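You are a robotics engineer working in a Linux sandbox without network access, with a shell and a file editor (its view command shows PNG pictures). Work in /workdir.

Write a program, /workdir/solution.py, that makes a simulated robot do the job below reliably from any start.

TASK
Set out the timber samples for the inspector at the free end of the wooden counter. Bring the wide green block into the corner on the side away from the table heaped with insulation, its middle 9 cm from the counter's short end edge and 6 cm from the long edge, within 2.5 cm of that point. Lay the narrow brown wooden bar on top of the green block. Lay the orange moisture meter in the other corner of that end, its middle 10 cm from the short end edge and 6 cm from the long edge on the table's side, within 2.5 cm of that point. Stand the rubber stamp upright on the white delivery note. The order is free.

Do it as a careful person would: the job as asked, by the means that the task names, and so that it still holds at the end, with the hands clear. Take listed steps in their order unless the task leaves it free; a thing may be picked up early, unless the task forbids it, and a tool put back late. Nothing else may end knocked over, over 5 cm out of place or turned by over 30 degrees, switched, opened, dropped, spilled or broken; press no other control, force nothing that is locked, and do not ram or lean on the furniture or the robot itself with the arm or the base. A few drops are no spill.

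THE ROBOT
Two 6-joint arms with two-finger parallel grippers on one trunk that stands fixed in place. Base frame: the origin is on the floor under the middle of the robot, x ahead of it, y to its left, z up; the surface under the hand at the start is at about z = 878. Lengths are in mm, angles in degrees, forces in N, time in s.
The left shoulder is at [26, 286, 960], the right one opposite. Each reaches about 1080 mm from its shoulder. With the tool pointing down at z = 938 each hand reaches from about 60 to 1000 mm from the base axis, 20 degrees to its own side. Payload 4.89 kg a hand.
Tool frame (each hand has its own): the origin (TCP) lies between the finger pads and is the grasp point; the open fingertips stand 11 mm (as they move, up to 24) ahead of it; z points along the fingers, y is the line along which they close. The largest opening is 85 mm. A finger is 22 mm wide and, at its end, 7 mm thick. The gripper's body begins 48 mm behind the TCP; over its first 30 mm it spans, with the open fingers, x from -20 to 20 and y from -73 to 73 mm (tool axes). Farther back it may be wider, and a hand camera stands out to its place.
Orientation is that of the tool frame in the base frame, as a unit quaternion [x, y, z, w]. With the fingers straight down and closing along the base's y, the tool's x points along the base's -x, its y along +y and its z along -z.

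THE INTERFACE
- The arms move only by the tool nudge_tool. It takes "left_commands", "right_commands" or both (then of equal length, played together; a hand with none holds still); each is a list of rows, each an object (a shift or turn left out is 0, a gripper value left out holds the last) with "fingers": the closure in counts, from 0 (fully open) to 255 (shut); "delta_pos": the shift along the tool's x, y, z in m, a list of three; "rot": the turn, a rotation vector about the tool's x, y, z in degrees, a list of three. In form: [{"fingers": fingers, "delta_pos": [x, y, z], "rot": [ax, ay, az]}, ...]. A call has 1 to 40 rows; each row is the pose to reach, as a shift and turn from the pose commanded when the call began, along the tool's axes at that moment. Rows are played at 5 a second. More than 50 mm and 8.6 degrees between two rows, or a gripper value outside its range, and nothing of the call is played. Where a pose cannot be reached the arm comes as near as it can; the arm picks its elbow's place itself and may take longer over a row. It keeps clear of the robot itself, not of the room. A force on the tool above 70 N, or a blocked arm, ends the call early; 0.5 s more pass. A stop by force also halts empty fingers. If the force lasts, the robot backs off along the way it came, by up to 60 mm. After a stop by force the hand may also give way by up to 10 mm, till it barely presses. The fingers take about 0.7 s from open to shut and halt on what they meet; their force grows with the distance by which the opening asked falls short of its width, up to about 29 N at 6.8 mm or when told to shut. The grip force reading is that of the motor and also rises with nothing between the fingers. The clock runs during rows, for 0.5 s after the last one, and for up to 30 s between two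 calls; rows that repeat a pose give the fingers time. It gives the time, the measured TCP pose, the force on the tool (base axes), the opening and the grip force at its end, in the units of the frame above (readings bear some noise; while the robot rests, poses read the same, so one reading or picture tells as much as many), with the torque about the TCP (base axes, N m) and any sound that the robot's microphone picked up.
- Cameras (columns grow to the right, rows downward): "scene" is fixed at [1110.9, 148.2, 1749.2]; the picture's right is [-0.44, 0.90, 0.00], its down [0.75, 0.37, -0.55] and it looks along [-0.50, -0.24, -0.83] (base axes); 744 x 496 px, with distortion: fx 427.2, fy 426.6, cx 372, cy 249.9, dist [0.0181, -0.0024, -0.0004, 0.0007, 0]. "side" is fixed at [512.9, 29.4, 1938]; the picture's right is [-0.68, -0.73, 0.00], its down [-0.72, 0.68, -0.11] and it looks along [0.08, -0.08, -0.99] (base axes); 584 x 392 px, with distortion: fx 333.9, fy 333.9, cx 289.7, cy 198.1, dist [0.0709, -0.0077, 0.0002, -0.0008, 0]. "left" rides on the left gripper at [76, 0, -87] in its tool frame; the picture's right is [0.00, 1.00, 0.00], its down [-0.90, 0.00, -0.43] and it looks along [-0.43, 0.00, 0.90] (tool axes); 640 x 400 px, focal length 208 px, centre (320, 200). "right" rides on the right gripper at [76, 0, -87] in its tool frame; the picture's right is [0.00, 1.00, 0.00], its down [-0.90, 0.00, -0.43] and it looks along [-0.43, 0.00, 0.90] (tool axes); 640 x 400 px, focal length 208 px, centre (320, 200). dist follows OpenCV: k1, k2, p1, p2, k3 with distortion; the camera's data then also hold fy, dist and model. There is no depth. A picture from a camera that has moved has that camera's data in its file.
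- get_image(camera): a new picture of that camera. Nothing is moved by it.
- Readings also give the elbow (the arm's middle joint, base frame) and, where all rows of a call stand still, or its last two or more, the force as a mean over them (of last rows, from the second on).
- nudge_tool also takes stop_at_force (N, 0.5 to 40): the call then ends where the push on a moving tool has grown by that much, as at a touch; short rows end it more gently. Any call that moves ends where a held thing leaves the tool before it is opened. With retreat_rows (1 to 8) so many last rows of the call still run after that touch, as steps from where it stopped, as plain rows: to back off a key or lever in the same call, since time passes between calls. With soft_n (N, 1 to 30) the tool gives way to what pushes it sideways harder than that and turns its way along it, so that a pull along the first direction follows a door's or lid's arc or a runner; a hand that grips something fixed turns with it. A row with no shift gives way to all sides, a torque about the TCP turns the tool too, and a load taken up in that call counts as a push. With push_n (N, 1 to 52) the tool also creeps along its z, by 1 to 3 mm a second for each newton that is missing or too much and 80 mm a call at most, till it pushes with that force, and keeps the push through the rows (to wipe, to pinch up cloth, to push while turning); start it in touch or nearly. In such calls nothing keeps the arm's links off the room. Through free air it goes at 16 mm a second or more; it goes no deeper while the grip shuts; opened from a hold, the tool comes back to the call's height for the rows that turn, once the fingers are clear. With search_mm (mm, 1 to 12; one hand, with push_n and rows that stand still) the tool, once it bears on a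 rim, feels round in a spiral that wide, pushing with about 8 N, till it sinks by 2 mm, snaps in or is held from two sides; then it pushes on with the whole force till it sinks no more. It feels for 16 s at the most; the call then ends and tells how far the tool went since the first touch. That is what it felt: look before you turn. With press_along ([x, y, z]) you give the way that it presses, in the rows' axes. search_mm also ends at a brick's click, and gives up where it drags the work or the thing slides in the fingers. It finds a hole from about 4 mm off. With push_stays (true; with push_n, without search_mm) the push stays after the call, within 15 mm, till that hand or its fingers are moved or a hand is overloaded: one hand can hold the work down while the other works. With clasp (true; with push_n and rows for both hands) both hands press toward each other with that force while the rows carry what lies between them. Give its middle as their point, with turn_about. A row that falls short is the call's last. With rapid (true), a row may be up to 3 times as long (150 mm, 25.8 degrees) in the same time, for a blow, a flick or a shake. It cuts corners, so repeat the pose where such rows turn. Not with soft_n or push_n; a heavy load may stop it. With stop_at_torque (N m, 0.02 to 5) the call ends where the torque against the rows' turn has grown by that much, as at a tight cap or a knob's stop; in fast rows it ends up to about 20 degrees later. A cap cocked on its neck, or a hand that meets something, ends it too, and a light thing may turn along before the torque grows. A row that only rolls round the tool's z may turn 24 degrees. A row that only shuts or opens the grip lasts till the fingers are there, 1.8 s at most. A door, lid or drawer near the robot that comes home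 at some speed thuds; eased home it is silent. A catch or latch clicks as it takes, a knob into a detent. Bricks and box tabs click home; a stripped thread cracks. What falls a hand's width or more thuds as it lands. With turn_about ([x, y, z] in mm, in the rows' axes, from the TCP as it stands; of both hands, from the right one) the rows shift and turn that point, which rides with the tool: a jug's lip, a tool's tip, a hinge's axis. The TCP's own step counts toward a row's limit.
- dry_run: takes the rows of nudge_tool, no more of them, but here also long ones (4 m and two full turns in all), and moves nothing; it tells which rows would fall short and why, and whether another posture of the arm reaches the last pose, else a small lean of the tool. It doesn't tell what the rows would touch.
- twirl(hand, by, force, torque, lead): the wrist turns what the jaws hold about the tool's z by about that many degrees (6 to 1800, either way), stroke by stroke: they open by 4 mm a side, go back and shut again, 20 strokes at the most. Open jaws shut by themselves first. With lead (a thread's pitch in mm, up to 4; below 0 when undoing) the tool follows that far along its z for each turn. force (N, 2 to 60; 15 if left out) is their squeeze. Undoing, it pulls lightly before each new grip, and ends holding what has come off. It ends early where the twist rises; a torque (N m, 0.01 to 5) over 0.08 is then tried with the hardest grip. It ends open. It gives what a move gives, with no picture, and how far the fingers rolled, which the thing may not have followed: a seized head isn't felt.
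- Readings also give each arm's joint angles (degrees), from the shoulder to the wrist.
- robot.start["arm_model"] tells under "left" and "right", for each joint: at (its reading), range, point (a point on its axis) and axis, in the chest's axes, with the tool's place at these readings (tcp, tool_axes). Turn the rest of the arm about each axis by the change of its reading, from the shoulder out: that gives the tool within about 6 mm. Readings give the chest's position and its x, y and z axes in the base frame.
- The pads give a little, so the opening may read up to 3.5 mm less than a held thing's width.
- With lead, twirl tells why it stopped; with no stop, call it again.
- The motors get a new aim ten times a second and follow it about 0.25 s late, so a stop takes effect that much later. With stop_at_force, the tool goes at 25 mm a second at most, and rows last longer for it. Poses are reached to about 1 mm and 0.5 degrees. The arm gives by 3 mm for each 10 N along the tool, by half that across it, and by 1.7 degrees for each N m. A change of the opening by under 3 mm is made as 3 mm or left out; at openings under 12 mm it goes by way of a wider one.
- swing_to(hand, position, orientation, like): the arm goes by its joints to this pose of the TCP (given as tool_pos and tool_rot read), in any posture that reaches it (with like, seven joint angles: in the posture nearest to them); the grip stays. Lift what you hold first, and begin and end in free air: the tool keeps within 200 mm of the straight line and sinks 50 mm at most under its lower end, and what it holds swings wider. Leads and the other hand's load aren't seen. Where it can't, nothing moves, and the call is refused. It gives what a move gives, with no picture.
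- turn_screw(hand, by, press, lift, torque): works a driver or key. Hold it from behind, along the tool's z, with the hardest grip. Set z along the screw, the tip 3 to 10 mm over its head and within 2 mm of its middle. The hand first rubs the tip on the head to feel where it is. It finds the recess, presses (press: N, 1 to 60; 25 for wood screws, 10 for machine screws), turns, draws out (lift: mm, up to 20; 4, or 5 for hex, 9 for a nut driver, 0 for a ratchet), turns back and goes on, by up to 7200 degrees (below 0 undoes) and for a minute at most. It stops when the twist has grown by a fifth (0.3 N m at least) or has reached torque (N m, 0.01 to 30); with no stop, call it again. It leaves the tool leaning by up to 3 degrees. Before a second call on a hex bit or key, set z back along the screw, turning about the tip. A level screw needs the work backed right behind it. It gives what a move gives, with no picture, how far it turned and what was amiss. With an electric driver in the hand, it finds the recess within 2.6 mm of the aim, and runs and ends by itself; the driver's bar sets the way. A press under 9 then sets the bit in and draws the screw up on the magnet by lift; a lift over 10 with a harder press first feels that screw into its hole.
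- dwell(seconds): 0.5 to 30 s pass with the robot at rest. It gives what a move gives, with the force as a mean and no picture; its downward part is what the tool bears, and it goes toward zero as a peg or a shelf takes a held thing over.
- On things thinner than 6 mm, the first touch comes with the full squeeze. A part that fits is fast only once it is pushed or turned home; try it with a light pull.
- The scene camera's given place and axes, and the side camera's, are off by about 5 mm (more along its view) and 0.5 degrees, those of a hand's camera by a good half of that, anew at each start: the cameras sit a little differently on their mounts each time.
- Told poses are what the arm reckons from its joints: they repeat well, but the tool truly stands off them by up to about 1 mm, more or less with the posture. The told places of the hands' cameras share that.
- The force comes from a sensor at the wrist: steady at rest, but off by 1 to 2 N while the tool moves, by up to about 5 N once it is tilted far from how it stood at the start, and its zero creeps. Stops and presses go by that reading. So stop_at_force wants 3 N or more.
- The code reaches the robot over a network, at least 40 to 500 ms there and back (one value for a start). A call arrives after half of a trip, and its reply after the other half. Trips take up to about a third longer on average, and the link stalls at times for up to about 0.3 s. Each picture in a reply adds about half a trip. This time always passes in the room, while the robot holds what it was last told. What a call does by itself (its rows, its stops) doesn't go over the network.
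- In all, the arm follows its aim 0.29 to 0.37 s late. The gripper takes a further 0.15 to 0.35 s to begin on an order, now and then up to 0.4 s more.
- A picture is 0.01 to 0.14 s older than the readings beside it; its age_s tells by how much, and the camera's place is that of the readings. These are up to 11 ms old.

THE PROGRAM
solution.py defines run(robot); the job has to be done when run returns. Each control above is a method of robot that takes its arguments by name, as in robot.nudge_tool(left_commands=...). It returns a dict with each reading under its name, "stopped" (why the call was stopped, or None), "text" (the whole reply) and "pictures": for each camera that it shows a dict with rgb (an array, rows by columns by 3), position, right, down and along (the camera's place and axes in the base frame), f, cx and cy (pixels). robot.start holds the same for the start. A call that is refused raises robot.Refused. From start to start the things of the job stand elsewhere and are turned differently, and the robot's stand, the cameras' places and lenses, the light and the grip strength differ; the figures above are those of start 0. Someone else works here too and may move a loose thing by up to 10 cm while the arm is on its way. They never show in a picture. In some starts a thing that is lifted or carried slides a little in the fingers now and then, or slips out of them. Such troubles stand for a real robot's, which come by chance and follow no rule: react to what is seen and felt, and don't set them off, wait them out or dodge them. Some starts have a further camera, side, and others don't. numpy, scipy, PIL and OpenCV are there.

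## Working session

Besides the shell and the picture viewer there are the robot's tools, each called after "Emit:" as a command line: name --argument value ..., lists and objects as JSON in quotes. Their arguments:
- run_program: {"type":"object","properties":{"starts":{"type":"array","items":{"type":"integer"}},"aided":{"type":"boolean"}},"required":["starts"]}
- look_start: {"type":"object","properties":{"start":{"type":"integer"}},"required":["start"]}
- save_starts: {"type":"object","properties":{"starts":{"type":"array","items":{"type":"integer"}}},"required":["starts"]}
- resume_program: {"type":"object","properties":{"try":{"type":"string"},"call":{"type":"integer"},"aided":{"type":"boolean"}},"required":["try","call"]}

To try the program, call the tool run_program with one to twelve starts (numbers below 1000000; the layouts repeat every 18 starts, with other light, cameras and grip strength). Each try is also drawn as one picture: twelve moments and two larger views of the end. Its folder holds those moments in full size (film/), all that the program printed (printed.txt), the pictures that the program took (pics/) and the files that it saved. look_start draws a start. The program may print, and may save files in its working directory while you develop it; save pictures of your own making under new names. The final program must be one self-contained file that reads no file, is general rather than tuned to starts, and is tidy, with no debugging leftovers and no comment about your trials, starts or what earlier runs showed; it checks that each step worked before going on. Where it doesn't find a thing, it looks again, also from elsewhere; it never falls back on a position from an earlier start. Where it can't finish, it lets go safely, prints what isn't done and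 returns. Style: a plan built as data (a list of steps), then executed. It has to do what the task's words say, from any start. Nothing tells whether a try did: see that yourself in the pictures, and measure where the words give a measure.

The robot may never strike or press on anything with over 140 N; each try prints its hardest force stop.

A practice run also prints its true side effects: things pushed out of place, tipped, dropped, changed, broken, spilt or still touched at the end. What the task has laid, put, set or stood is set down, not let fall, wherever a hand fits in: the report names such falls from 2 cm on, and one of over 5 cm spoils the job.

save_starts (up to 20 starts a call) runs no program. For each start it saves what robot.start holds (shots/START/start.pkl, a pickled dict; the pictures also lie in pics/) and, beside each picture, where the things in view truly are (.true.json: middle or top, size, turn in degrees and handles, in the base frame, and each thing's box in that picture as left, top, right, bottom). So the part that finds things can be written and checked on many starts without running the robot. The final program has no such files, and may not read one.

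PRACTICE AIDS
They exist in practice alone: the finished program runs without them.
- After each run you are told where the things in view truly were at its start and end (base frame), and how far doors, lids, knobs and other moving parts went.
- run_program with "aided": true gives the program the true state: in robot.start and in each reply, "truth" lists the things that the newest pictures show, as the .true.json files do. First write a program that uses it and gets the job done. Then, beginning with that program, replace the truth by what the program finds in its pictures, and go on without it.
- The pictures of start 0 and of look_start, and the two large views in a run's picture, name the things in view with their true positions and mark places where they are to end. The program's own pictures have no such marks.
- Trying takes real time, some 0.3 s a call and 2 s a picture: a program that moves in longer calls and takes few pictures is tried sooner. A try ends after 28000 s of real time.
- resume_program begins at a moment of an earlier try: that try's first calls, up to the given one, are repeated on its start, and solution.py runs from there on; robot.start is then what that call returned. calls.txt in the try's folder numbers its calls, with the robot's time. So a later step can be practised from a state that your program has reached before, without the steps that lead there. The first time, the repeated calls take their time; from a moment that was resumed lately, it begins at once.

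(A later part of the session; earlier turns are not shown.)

View /workdir/dev/m1.png

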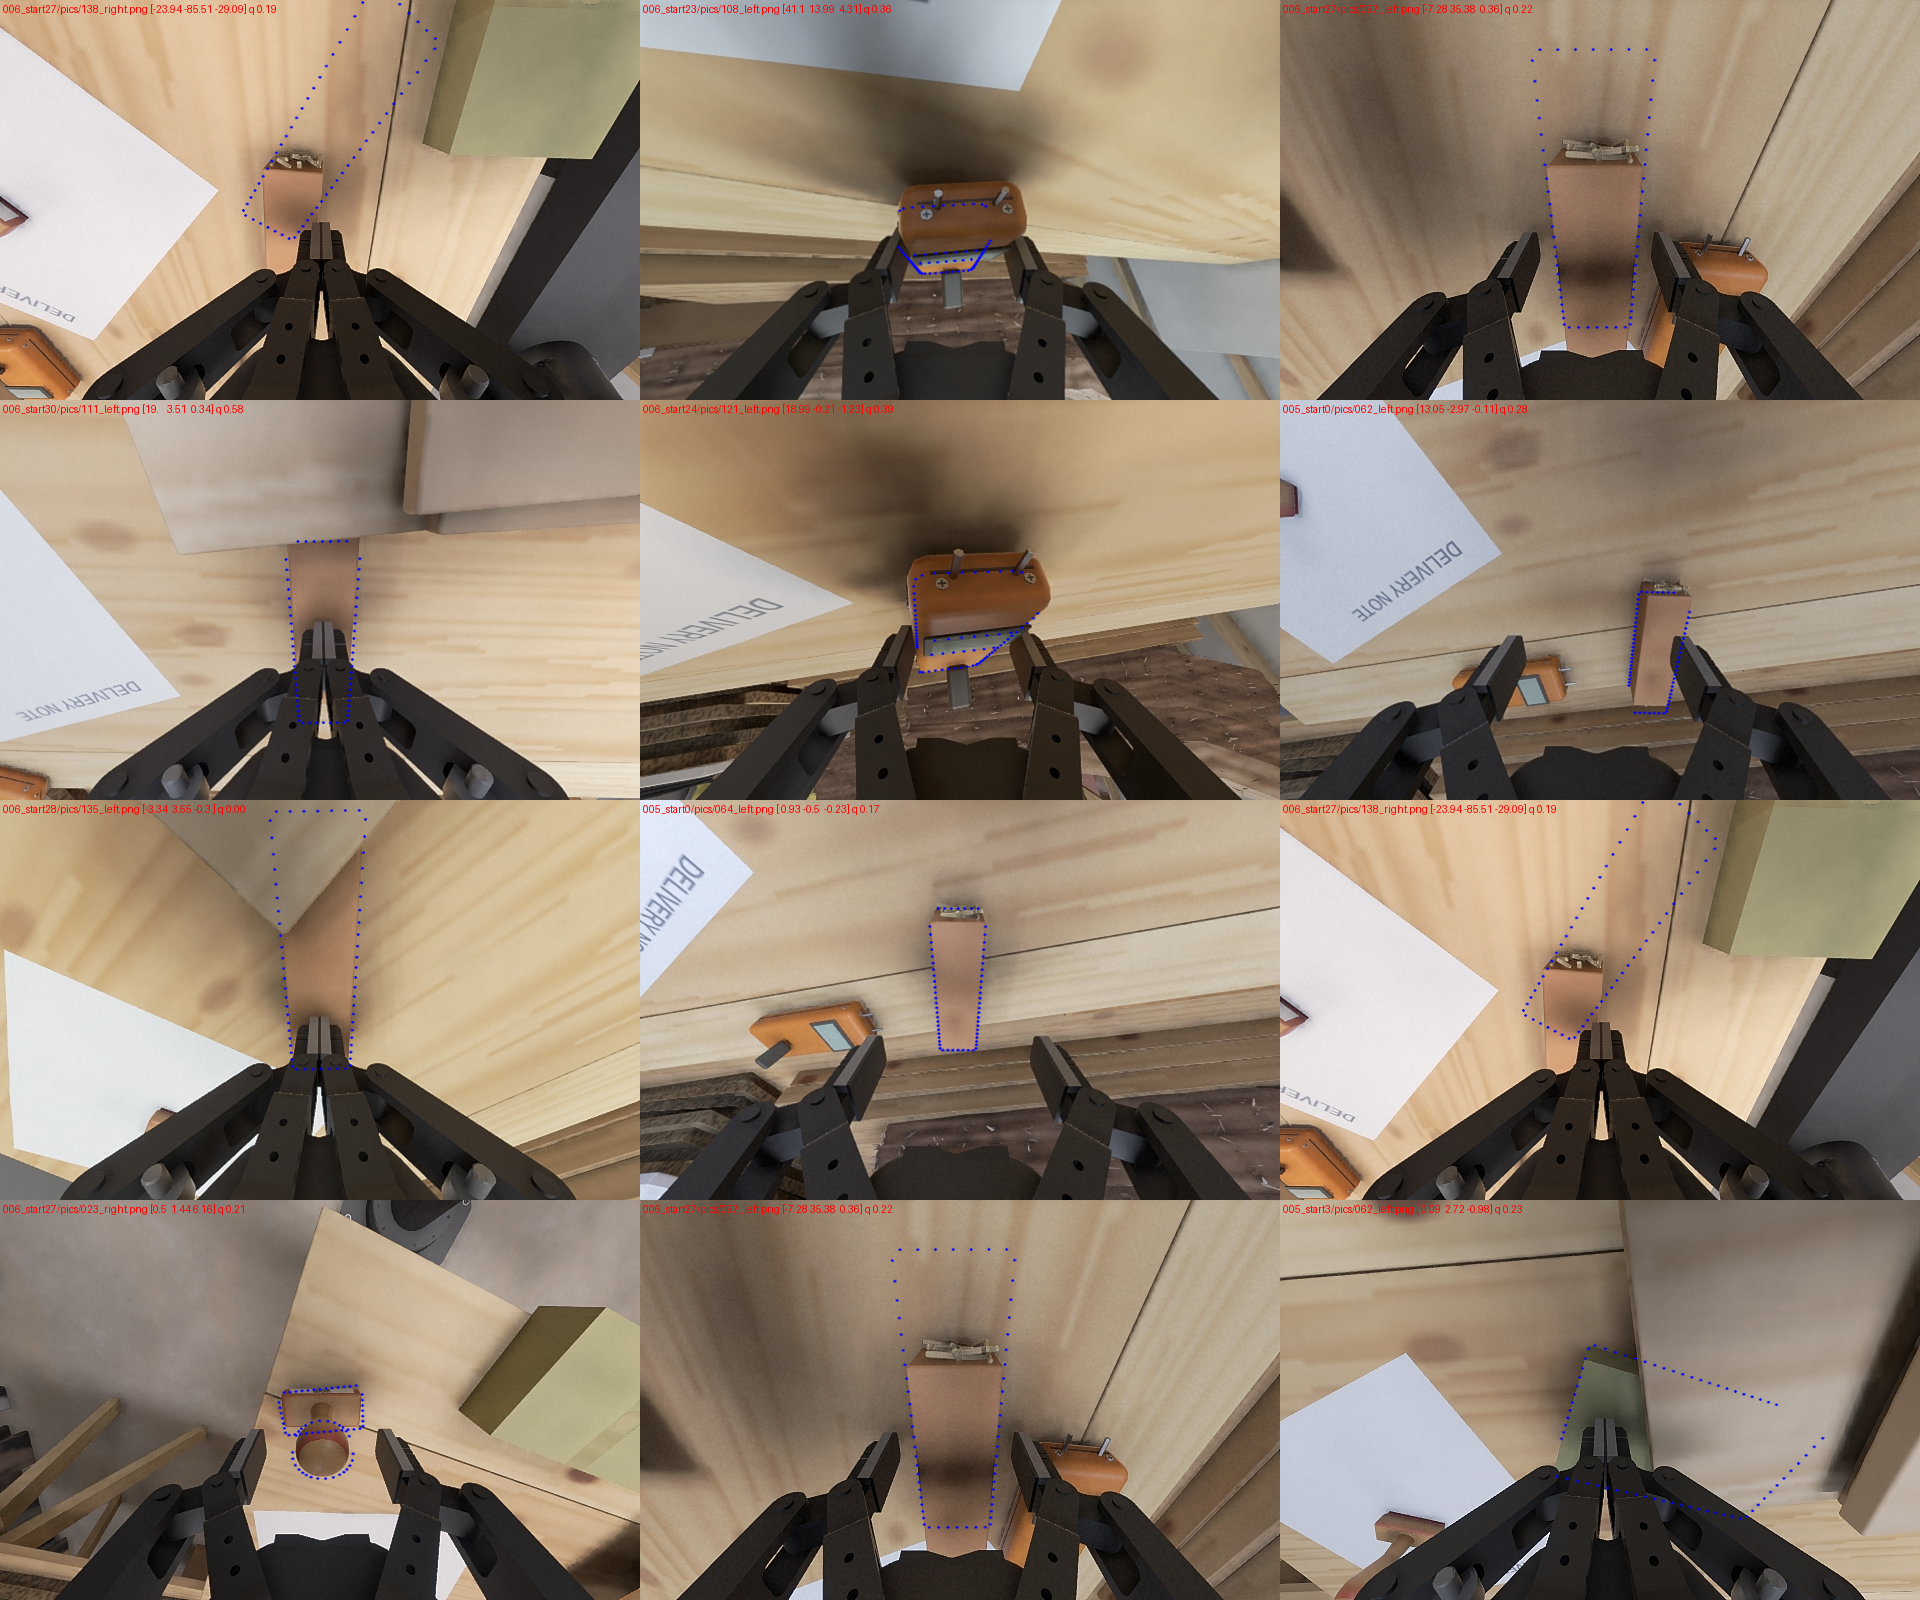

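```bash
cd /workdir; ls dev dev/parts runs; wc -l dev/parts/*; cat dev/build.sh dev/py dev/sub.py
```

```text
dev:
aided.py
build.sh
data.py
exp_base.py
fake.py
lay.py
log.py
m1.png
m2.png
mont.py
parts
py
showlog.py
slides.py
sub.py
t_track.py
truth.py
vis.py

dev/parts:
1_head.py
2_geom.py
3_scene.py
4_arm.py
5_plan.py
6_job.py

runs:
002_start0
003_start3
003_start4
004_start9
005_start0
005_start1
005_start3
005_start4
006_start20
006_start21
006_start23
006_start24
006_start25
006_start26
006_start27
006_start28
006_start29
006_start30
006_start31
006_start32
   49 dev/parts/1_head.py
  190 dev/parts/2_geom.py
  142 dev/parts/3_scene.py
   98 dev/parts/4_arm.py
  318 dev/parts/5_plan.py
  207 dev/parts/6_job.py
 1004 total
#!/bin/bash
cd /workdir; cat dev/parts/*.py > solution.py
for p in "$@"; do cat dev/$p.py >> solution.py; done
python3 -c "import ast;ast.parse(open('solution.py').read())"
#!/bin/bash
cd /workdir; PYTHONPATH=$PYTHONPATH:/workdir/dev:/workdir OMP_NUM_THREADS=1 OPENBLAS_NUM_THREADS=1 python3 "$@"
def sub(f,a,b):
    f='/workdir/dev/parts/'+f if '/' not in f else f
    s=open(f).read(); assert s.count(a)==1,(f,a,s.count(a)); open(f,'w').write(s.replace(a,b))
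```

```bash
cd /workdir; cat dev/parts/1_head.py dev/parts/2_geom.py dev/parts/3_scene.py
```

```text
"""Set out the timber samples at the free end of the counter.

PLAN lists what is to end where. For each step the robot looks, plans one move
(carry, push or drag), hovers over it, looks again, makes the move and measures
the result, until the thing is in its place. Lengths are in mm, angles in
degrees, forces in N.
"""
import itertools
from dataclasses import dataclass

import cv2
import numpy as np
from scipy import sparse
from scipy.sparse.csgraph import dijkstra
from scipy.spatial.transform import Rotation


@dataclass(frozen=True)
class Step:
    """A thing is to end on another one, or in a corner of the counter's free end."""
    text: str
    thing: str
    within: float
    on: str = None
    side: str = None
    from_end: float = 0.0
    from_side: float = 0.0


PLAN = [
    Step("stand the rubber stamp on the delivery note", "stamp", within=60, on="note"),
    Step("bring the green block into the corner away from the table", "block", within=9,
         side="open", from_end=90, from_side=60),
    Step("lay the brown bar on the green block", "bar", within=18, on="block"),
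    Step("lay the moisture meter in the corner on the table's side", "meter", within=12,
         side="table", from_end=100, from_side=60),
]

TOP = 878.0            # height of the counter
COUNTER_WIDTH = 673.0
HOVER = 100.0          # over the counter: an empty hand this high clears all that lies on it
LIFT = 15.0            # things are carried low, so that a slip does no harm
ROOMY, TIGHT = 8.0, 3.0  # clearances: wanted, and accepted where there is no other way


class Trouble(Exception):
    """The step in hand cannot go on as it is."""


# ---------------------------------------------------------------- geometry

def frame(at=(0, 0, 0), yaw=0.0, roll=0.0, pitch=0.0):
    """Poses as 4 x 4 matrices, turned about z, then x, then y. Arguments broadcast."""
    at = np.asarray(at, float)
    shape = np.broadcast_shapes(at.shape[:-1], np.shape(yaw), np.shape(roll), np.shape(pitch))
    angles = np.stack([np.broadcast_to(a, shape) for a in (yaw, roll, pitch)], -1)
    turns = Rotation.from_euler("ZXY", angles.reshape(-1, 3), degrees=True).as_matrix()
    poses = np.zeros(shape + (4, 4))
    poses[..., :3, :3] = turns.reshape(shape + (3, 3))
    poses[..., :3, 3] = at
    poses[..., 3, 3] = 1
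    return poses


def xyz(x=0.0, y=0.0, z=0.0):
    return np.stack(np.broadcast_arrays(x, y, z), -1).astype(float)


def grid(*axes):
    """All combinations of the values, as one flat array for each axis."""
    return [a.ravel() for a in np.meshgrid(*axes, indexing="ij")]


def place_of(poses):
    return poses[..., :3, 3]


def yaw_of(poses, axis=0):
    return np.degrees(np.arctan2(poses[..., 1, axis], poses[..., 0, axis]))


def wrap(angle, period=360):
    return (angle + period / 2) % period - period / 2


def norm(vectors):
    return np.linalg.norm(vectors, axis=-1)


def shifted(poses, by):
    poses = poses + np.zeros(np.shape(by)[:-1] + (1, 1))
    poses[..., :3, 3] += by
    return poses


def raised(poses, by):
    return shifted(poses, xyz(z=by))


def apply(poses, points):
    """Points (n x 3) given in the axes of the poses, in the base frame."""
    return points @ np.swapaxes(poses[..., :3, :3], -1, -2) + poses[..., None, :3, 3]


def apart(a, b):
    """Distance and angle between poses."""
    trace = (a[..., :3, :3] * b[..., :3, :3]).sum((-1, -2))
    return norm(place_of(a) - place_of(b)), np.degrees(np.arccos(np.clip((trace - 1) / 2, -1, 1)))


@dataclass
class Solid:
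    """A body made of boxes."""
    frames: np.ndarray
    halves: np.ndarray

    @classmethod
    def of(cls, *spans):
        """From boxes given as (x0, x1, y0, y1, z0, z1)."""
        spans = np.array(spans, float).reshape(-1, 3, 2)
        return cls(frame(spans.mean(-1)), np.abs(spans[..., 1] - spans[..., 0]) / 2)

    def __add__(self, other):
        return Solid(np.concatenate([self.frames, other.frames]),
                     np.concatenate([self.halves, other.halves]))

    def at(self, pose):
        return Solid(pose @ self.frames, self.halves)

    def corners(self):
        signs = np.array(list(itertools.product((-1, 1), repeat=3)))
        return apply(self.frames, signs * self.halves[:, None])

    def lowest(self, poses):
        return (poses[..., 2, :3] @ self.corners().reshape(-1, 3).T).min(-1) + poses[..., 2, 3]

    def walls(self, height):
        """The boxes that begin below that height, drawn out upward and downward."""
        low = self.corners()[..., 2].min(-1) < height
        upright = np.abs(self.frames[low, 2, :3]) > 0.9
        return Solid(self.frames[low], self.halves[low] + 300 * upright)

    def distances(self, points):
        """From each point to each box."""
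        turns = self.frames[:, :3, :3]
        local = np.tensordot(points, turns, (-1, 1)) - np.einsum("bi,bij->bj", place_of(self.frames), turns)
        return norm(np.maximum(np.abs(local) - self.halves, 0))

    def clearance(self, poses, room, enough=30.0):
        """The gap to the room with this body at each of the poses (separating axes)."""
        boxes = poses[:, None] @ self.frames
        near = room.distances(place_of(boxes)) - norm(self.halves)[:, None] < enough
        pose, mine, other = np.nonzero(near)
        a, b = (np.swapaxes(f[:, :3, :3], 1, 2) for f in (boxes[pose, mine], room.frames[other]))
        crossed = np.cross(a[:, :, None], b[:, None]).reshape(-1, 9, 3)
        axes = np.concatenate([a, b, crossed / np.maximum(norm(crossed), 1e-3)[..., None]], 1)
        between = place_of(boxes[pose, mine]) - place_of(room.frames[other])
        gaps = np.abs(axes @ between[..., None])
        for turns, halves in ((a, self.halves[mine]), (b, room.halves[other])):
            gaps -= np.abs(axes @ np.swapaxes(turns, 1, 2)) @ halves[..., None]
        result = np.full(len(poses), enough)
        np.minimum.at(result, pose, gaps.max((1, 2), initial=-np.inf))
        return result


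# ---------------------------------------------------------------- shapes

@dataclass
class Grip:
    """How a thing is taken: where, and how far the hand may depart from straight down on it."""
    point: tuple
    width: float
    opening: float
    depth: float          # of the fingertips beyond the point
    offsets: tuple = (0,)
    skews: tuple = (0,)   # of the jaws against its sides; closing turns the thing
    rolls: tuple = (0,)
    round: bool = False


@dataclass
class Thing:
    """Its origin is under its middle, its x along its length."""
    solid: Solid
    grip: Grip = None
    press_points: tuple = ()   # where a finger may press on its top to drag it
    push_ways: tuple = ()      # directions in which the fingers may push it

    @property
    def height(self):
        return 2 * self.solid.halves[0, 2]


ALONG, ACROSS = ((1, 0), (-1, 0)), ((0, 1), (0, -1))

THINGS = {
    "note": Thing(Solid.of((-150, 150, -140, 140, 0, 1))),
    # Wider than the jaws open, so it is slid.
    "block": Thing(Solid.of((-80, 80, -44.5, 44.5, 0, 38)), push_ways=ALONG + ACROSS,
                   press_points=tuple(itertools.product((-55, -28, 0, 28, 55), (-27, -14, 0, 14, 27)))),
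    "bar": Thing(Solid.of((-70, 70, -20, 20, 0, 38)),
                 Grip((0, 0, 22), 40, 68, 13, offsets=(0, -15, 15, -30, 30)), push_ways=ACROSS,
                 press_points=tuple(itertools.product((-50, -35, -18, 0, 18, 35, 50), (-8, 0, 8)))),
    # Case, power lever, measuring pins.
    "meter": Thing(Solid.of((-71.5, 58.5, -28, 28, 0, 28), (-51, -30, -8, 8, 28, 55), (58, 71.5, -14, 14, 10, 18)),
                   Grip((0, 0, 16), 56, 85, 11, offsets=(0, 12), skews=(0, -8, 8, -15, 15, -22, 22),
                        rolls=(0, -5, 5, -9, 9, -13, 13)), press_points=((0, 0),), push_ways=ACROSS),
    # Foot, stem, knob.
    "stamp": Thing(Solid.of((-31, 31, -16, 16, 0, 20), (-9, 9, -9, 9, 20, 46), (-15, 15, -15, 15, 46, 78)),
                   Grip((0, 0, 62), 31, 70, 18, round=True)),
    # The pile of flooring planks, from the end of the one that juts out furthest.
    "planks": Thing(Solid.of((0, 870, -95, 95, 42, 56), (102, 862, -91, 99, 70, 84))
                    + Solid.of((0, 710, -95, 95, 56, 70)).at(frame((118, -2, 0), -2))
                    + Solid.of((0, 1200, -95, 115, 0, 42)).at(frame((183, 45, 0), -4))),
}


def fingertip(gap):
    """How far the fingertips stand ahead of the TCP: the fingers swing as they close."""
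    return min(24.0, np.sqrt(57 ** 2 - (gap / 2 - 4.5) ** 2) - 31.5)


def hand_solid(gap):
    half, tip = gap / 2, fingertip(gap)
    wide = max(60, half + 32)
    finger = Solid.of((-11, 11, half, half + 8, tip - 38, tip),
                      (-20, 20, half - 3, half + 16, -48, tip - 36),
                      (-14, 14, half, half + 32, -60, tip - 42))
    body = Solid.of((-20, 20, -wide, wide, -105, -48), (-40, 40, -42, 42, -190, -72), (40, 100, -24, 24, -118, -76))
    return finger + finger.at(frame(yaw=180)) + body


def hover_over(poses, gap):
    """The tool drawn back along its fingers until the hand clears everything."""
    back = -poses[..., :3, 2]
    way = (TOP + HOVER - hand_solid(gap).lowest(poses)) / np.maximum(back[..., 2], 0.5)
    return shifted(poses, back * np.maximum(way, 45)[..., None])


# ---------------------------------------------------------------- seeing

def rim(x0, x1, y0, y1, z0, z1, radius=1.0, step=7.0, sides="all", hole=False):
    """Points round an upright block with rounded corners: x, y, outward x, y, foot z, top z."""
    xs, ys = (a + (b - a) * (np.arange(n) + 0.5) / n
              for a, b in ((x0, x1), (y0, y1)) for n in [int((b - a) / step) + 1])
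    lines = {"x0": xyz(x0, ys), "x1": xyz(x1, ys), "y0": xyz(xs, y0), "y1": xyz(xs, y1)}
    points = np.concatenate([line[:, :2] for side, line in lines.items() if sides == "all" or side in sides])
    core = np.clip(points, (x0 + radius, y0 + radius), (x1 - radius, y1 - radius))
    outward = (points - core) / norm(points - core)[:, None]
    return np.c_[core + radius * outward, outward * (-1 if hole else 1), np.tile((z0, z1), (len(core), 1))]


@dataclass
class Look:
    """How a thing shows: by a step in tint across its outline.

    A tint weighs log(red / green), log(blue / green) and log(green), so its steps
    depend neither on the exposure nor on the colour cast.
    """
    tint: tuple
    step: float
    outline: np.ndarray
    reach: float = 7.0   # how far off a first guess may be


LOOKS = {
    "counter": Look((0, -1, 0.15), 0.1, rim(0, COUNTER_WIDTH, 0, 800, 0, 0, step=22, sides="x0 x1 y0"), 22),
    "planks": Look((1, 0.9, 0), 0.02, np.r_[rim(0, 90, -95, 95, 44, 56, step=8, sides="x0 y0 y1"),
                                            rim(125, 500, -95, 99, 44, 84, step=20, sides="y0")], 12),
    "note": Look((0, 1, 0.3), 0.12, rim(-150, 150, -140, 140, 0, 0, step=20), 16),
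    "meter": Look((1, -0.5, 0), 0.15, np.r_[rim(-70, 59, -28, 28, 4, 25, radius=8),
                                            rim(9, 38, -23, 23, 28, 28, sides="x0 x1", hole=True)]),
    "block": Look((-1, -0.7, 0), 0.06, rim(-80, 80, -44.5, 44.5, 0, 38, step=8)),
    "bar": Look((1, 0.3, 0), 0.06, rim(-70, 70, -20, 20, 0, 38, step=6)),
    "stamp": Look((1, 0.4, -0.08), 0.06, np.r_[rim(-30, 30, -15.5, 15.5, 8, 20, step=5),
                                               rim(-16.5, 16.5, -16.5, 16.5, 56, 66, radius=16.5, step=5)], 5),
}


class View:
    """A picture from a hand's camera."""

    def __init__(self, picture, hand):
        self.eye = np.array(picture["position"], float)
        self.axes = np.array([picture["right"], picture["down"], picture["along"]])
        self.focal, self.centre = picture["f"], np.array([picture["cx"], picture["cy"]]) - 0.5
        self.hand = hand
        logs = np.log(cv2.GaussianBlur(picture["rgb"].astype(np.float32), (0, 0), 0.8) + 8)
        self.colours = logs @ np.float32([[1, 0, 0], [-1, -1, 1], [0, 1, 0]])

    def pixels(self, points):
        local = (points - self.eye) @ self.axes.T
        return np.float32(local[..., :2] / np.maximum(local[..., 2:], 1) * self.focal + self.centre)

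    def tint(self, weights, hidden):
        """The picture in one tint; not a number where the hand or the hidden solid is."""
        image = self.colours @ np.float32(weights)
        for corners in (hidden + self.hand).corners():
            points = np.linspace(corners[:, None], corners, 12).reshape(-1, 3)
            points = points[(points - self.eye) @ self.axes[2] > 25]
            if len(points):
                cv2.fillConvexPoly(image, cv2.convexHull(np.int32(self.pixels(points))), np.nan)
        return image


class Search:
    """Looks for one thing in some views."""

    def __init__(self, views, look, hidden):
        self.look = look
        self.images = [(view, view.tint(look.tint, hidden)) for view in views]

    def steps(self, poses, reach, every=1):
        """For each view, pose and outline point, the step in tint: -1 to 1, or not a number."""
        outline, found = self.look.outline[::every], []
        flat, outward = xyz(*outline[:, :2].T), xyz(*outline[:, 2:4].T)
        foot, top = (apply(poses, flat + xyz(z=z)) for z in outline[:, 4:].T)
        outward = outward @ np.swapaxes(poses[:, :3, :3], 1, 2)
        for view, image in self.images:
            # Of a side that faces the camera the foot is the outline, of the others the top.
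            facing = ((view.eye - foot) * outward).sum(-1, keepdims=True) > 0
            points = np.where(facing, foot, top)
            inner, outer = (cv2.remap(image, view.pixels(points + way * reach * outward), None,
                                      cv2.INTER_LINEAR, borderValue=np.nan) for way in (-1, 1))
            found.append((inner - outer) / (np.abs(inner - outer) + self.look.step))
        return np.array(found)

    def scores(self, poses, reach, every=1):
        parts = np.array_split(poses, len(poses) // 4000 + 1)
        return np.concatenate([np.nansum(self.steps(part, reach, every), (0, 2)) for part in parts])

    def refined(self, pose):
        size = norm(self.look.outline[:, :2]).max()
        x, y, turn = grid(*[(0, -1, 1)] * 3)
        for scale in self.look.reach * 0.6 ** np.arange(1, 7):
            for _ in range(4):
                poses = pose @ frame(scale * xyz(x, y), np.degrees(scale * turn / size))
                best = self.scores(poses, max(1.5 * scale, 2.0)).argmax()
                pose = poses[best]
                if best == 0:
                    break
        return pose

    def quality(self, pose):
        """The mean step along what is in sight of the outline, lengthwise or crosswise, if less."""
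        steps = self.steps(pose[None], self.look.reach / 2)[:, 0]
        weights = self.look.outline[:, 2:4] ** 2
        seen = np.isfinite(steps).sum(0) @ weights
        return (np.nansum(steps, 0) @ weights / np.maximum(seen, 0.3 * weights.sum(0))).min()

    def best(self, guesses):
        """The best fitting pose near any of the guesses, and its quality."""
        scores, poses = self.scores(guesses, self.look.reach, 2), []
        for _ in range(4):
            guess = guesses[scores.argmax()]
            poses.append(self.refined(guess))
            distance, angle = apart(guesses, guess)
            scores[(distance < 2 * self.look.reach) & (np.abs(wrap(angle, 360)) < 25)] = -np.inf
        pose = poses[self.scores(np.array(poses), self.look.reach / 2).argmax()]
        return pose, self.quality(pose)


class Scene:
    """Where the counter and the things are believed to be."""

    def __init__(self):
        self.corner = None   # of the free end, on the robot's side: x across, y along the counter
        self.poses = {}

    def solid(self, name):
        return THINGS[name].solid.at(self.poses[name])

    def room(self, without=None):
        """All that stands up from the counter."""
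        solids = [self.solid(name) for name in self.poses if name not in (without, "note")]
        return sum(solids, Solid.of())

    def inset(self, points):
        """How far the points are inside the counter's edges."""
        x, y, _ = np.moveaxis((points - place_of(self.corner)) @ self.corner[:3, :3], -1, 0)
        return np.minimum(np.minimum(x, COUNTER_WIDTH - x), y)
```

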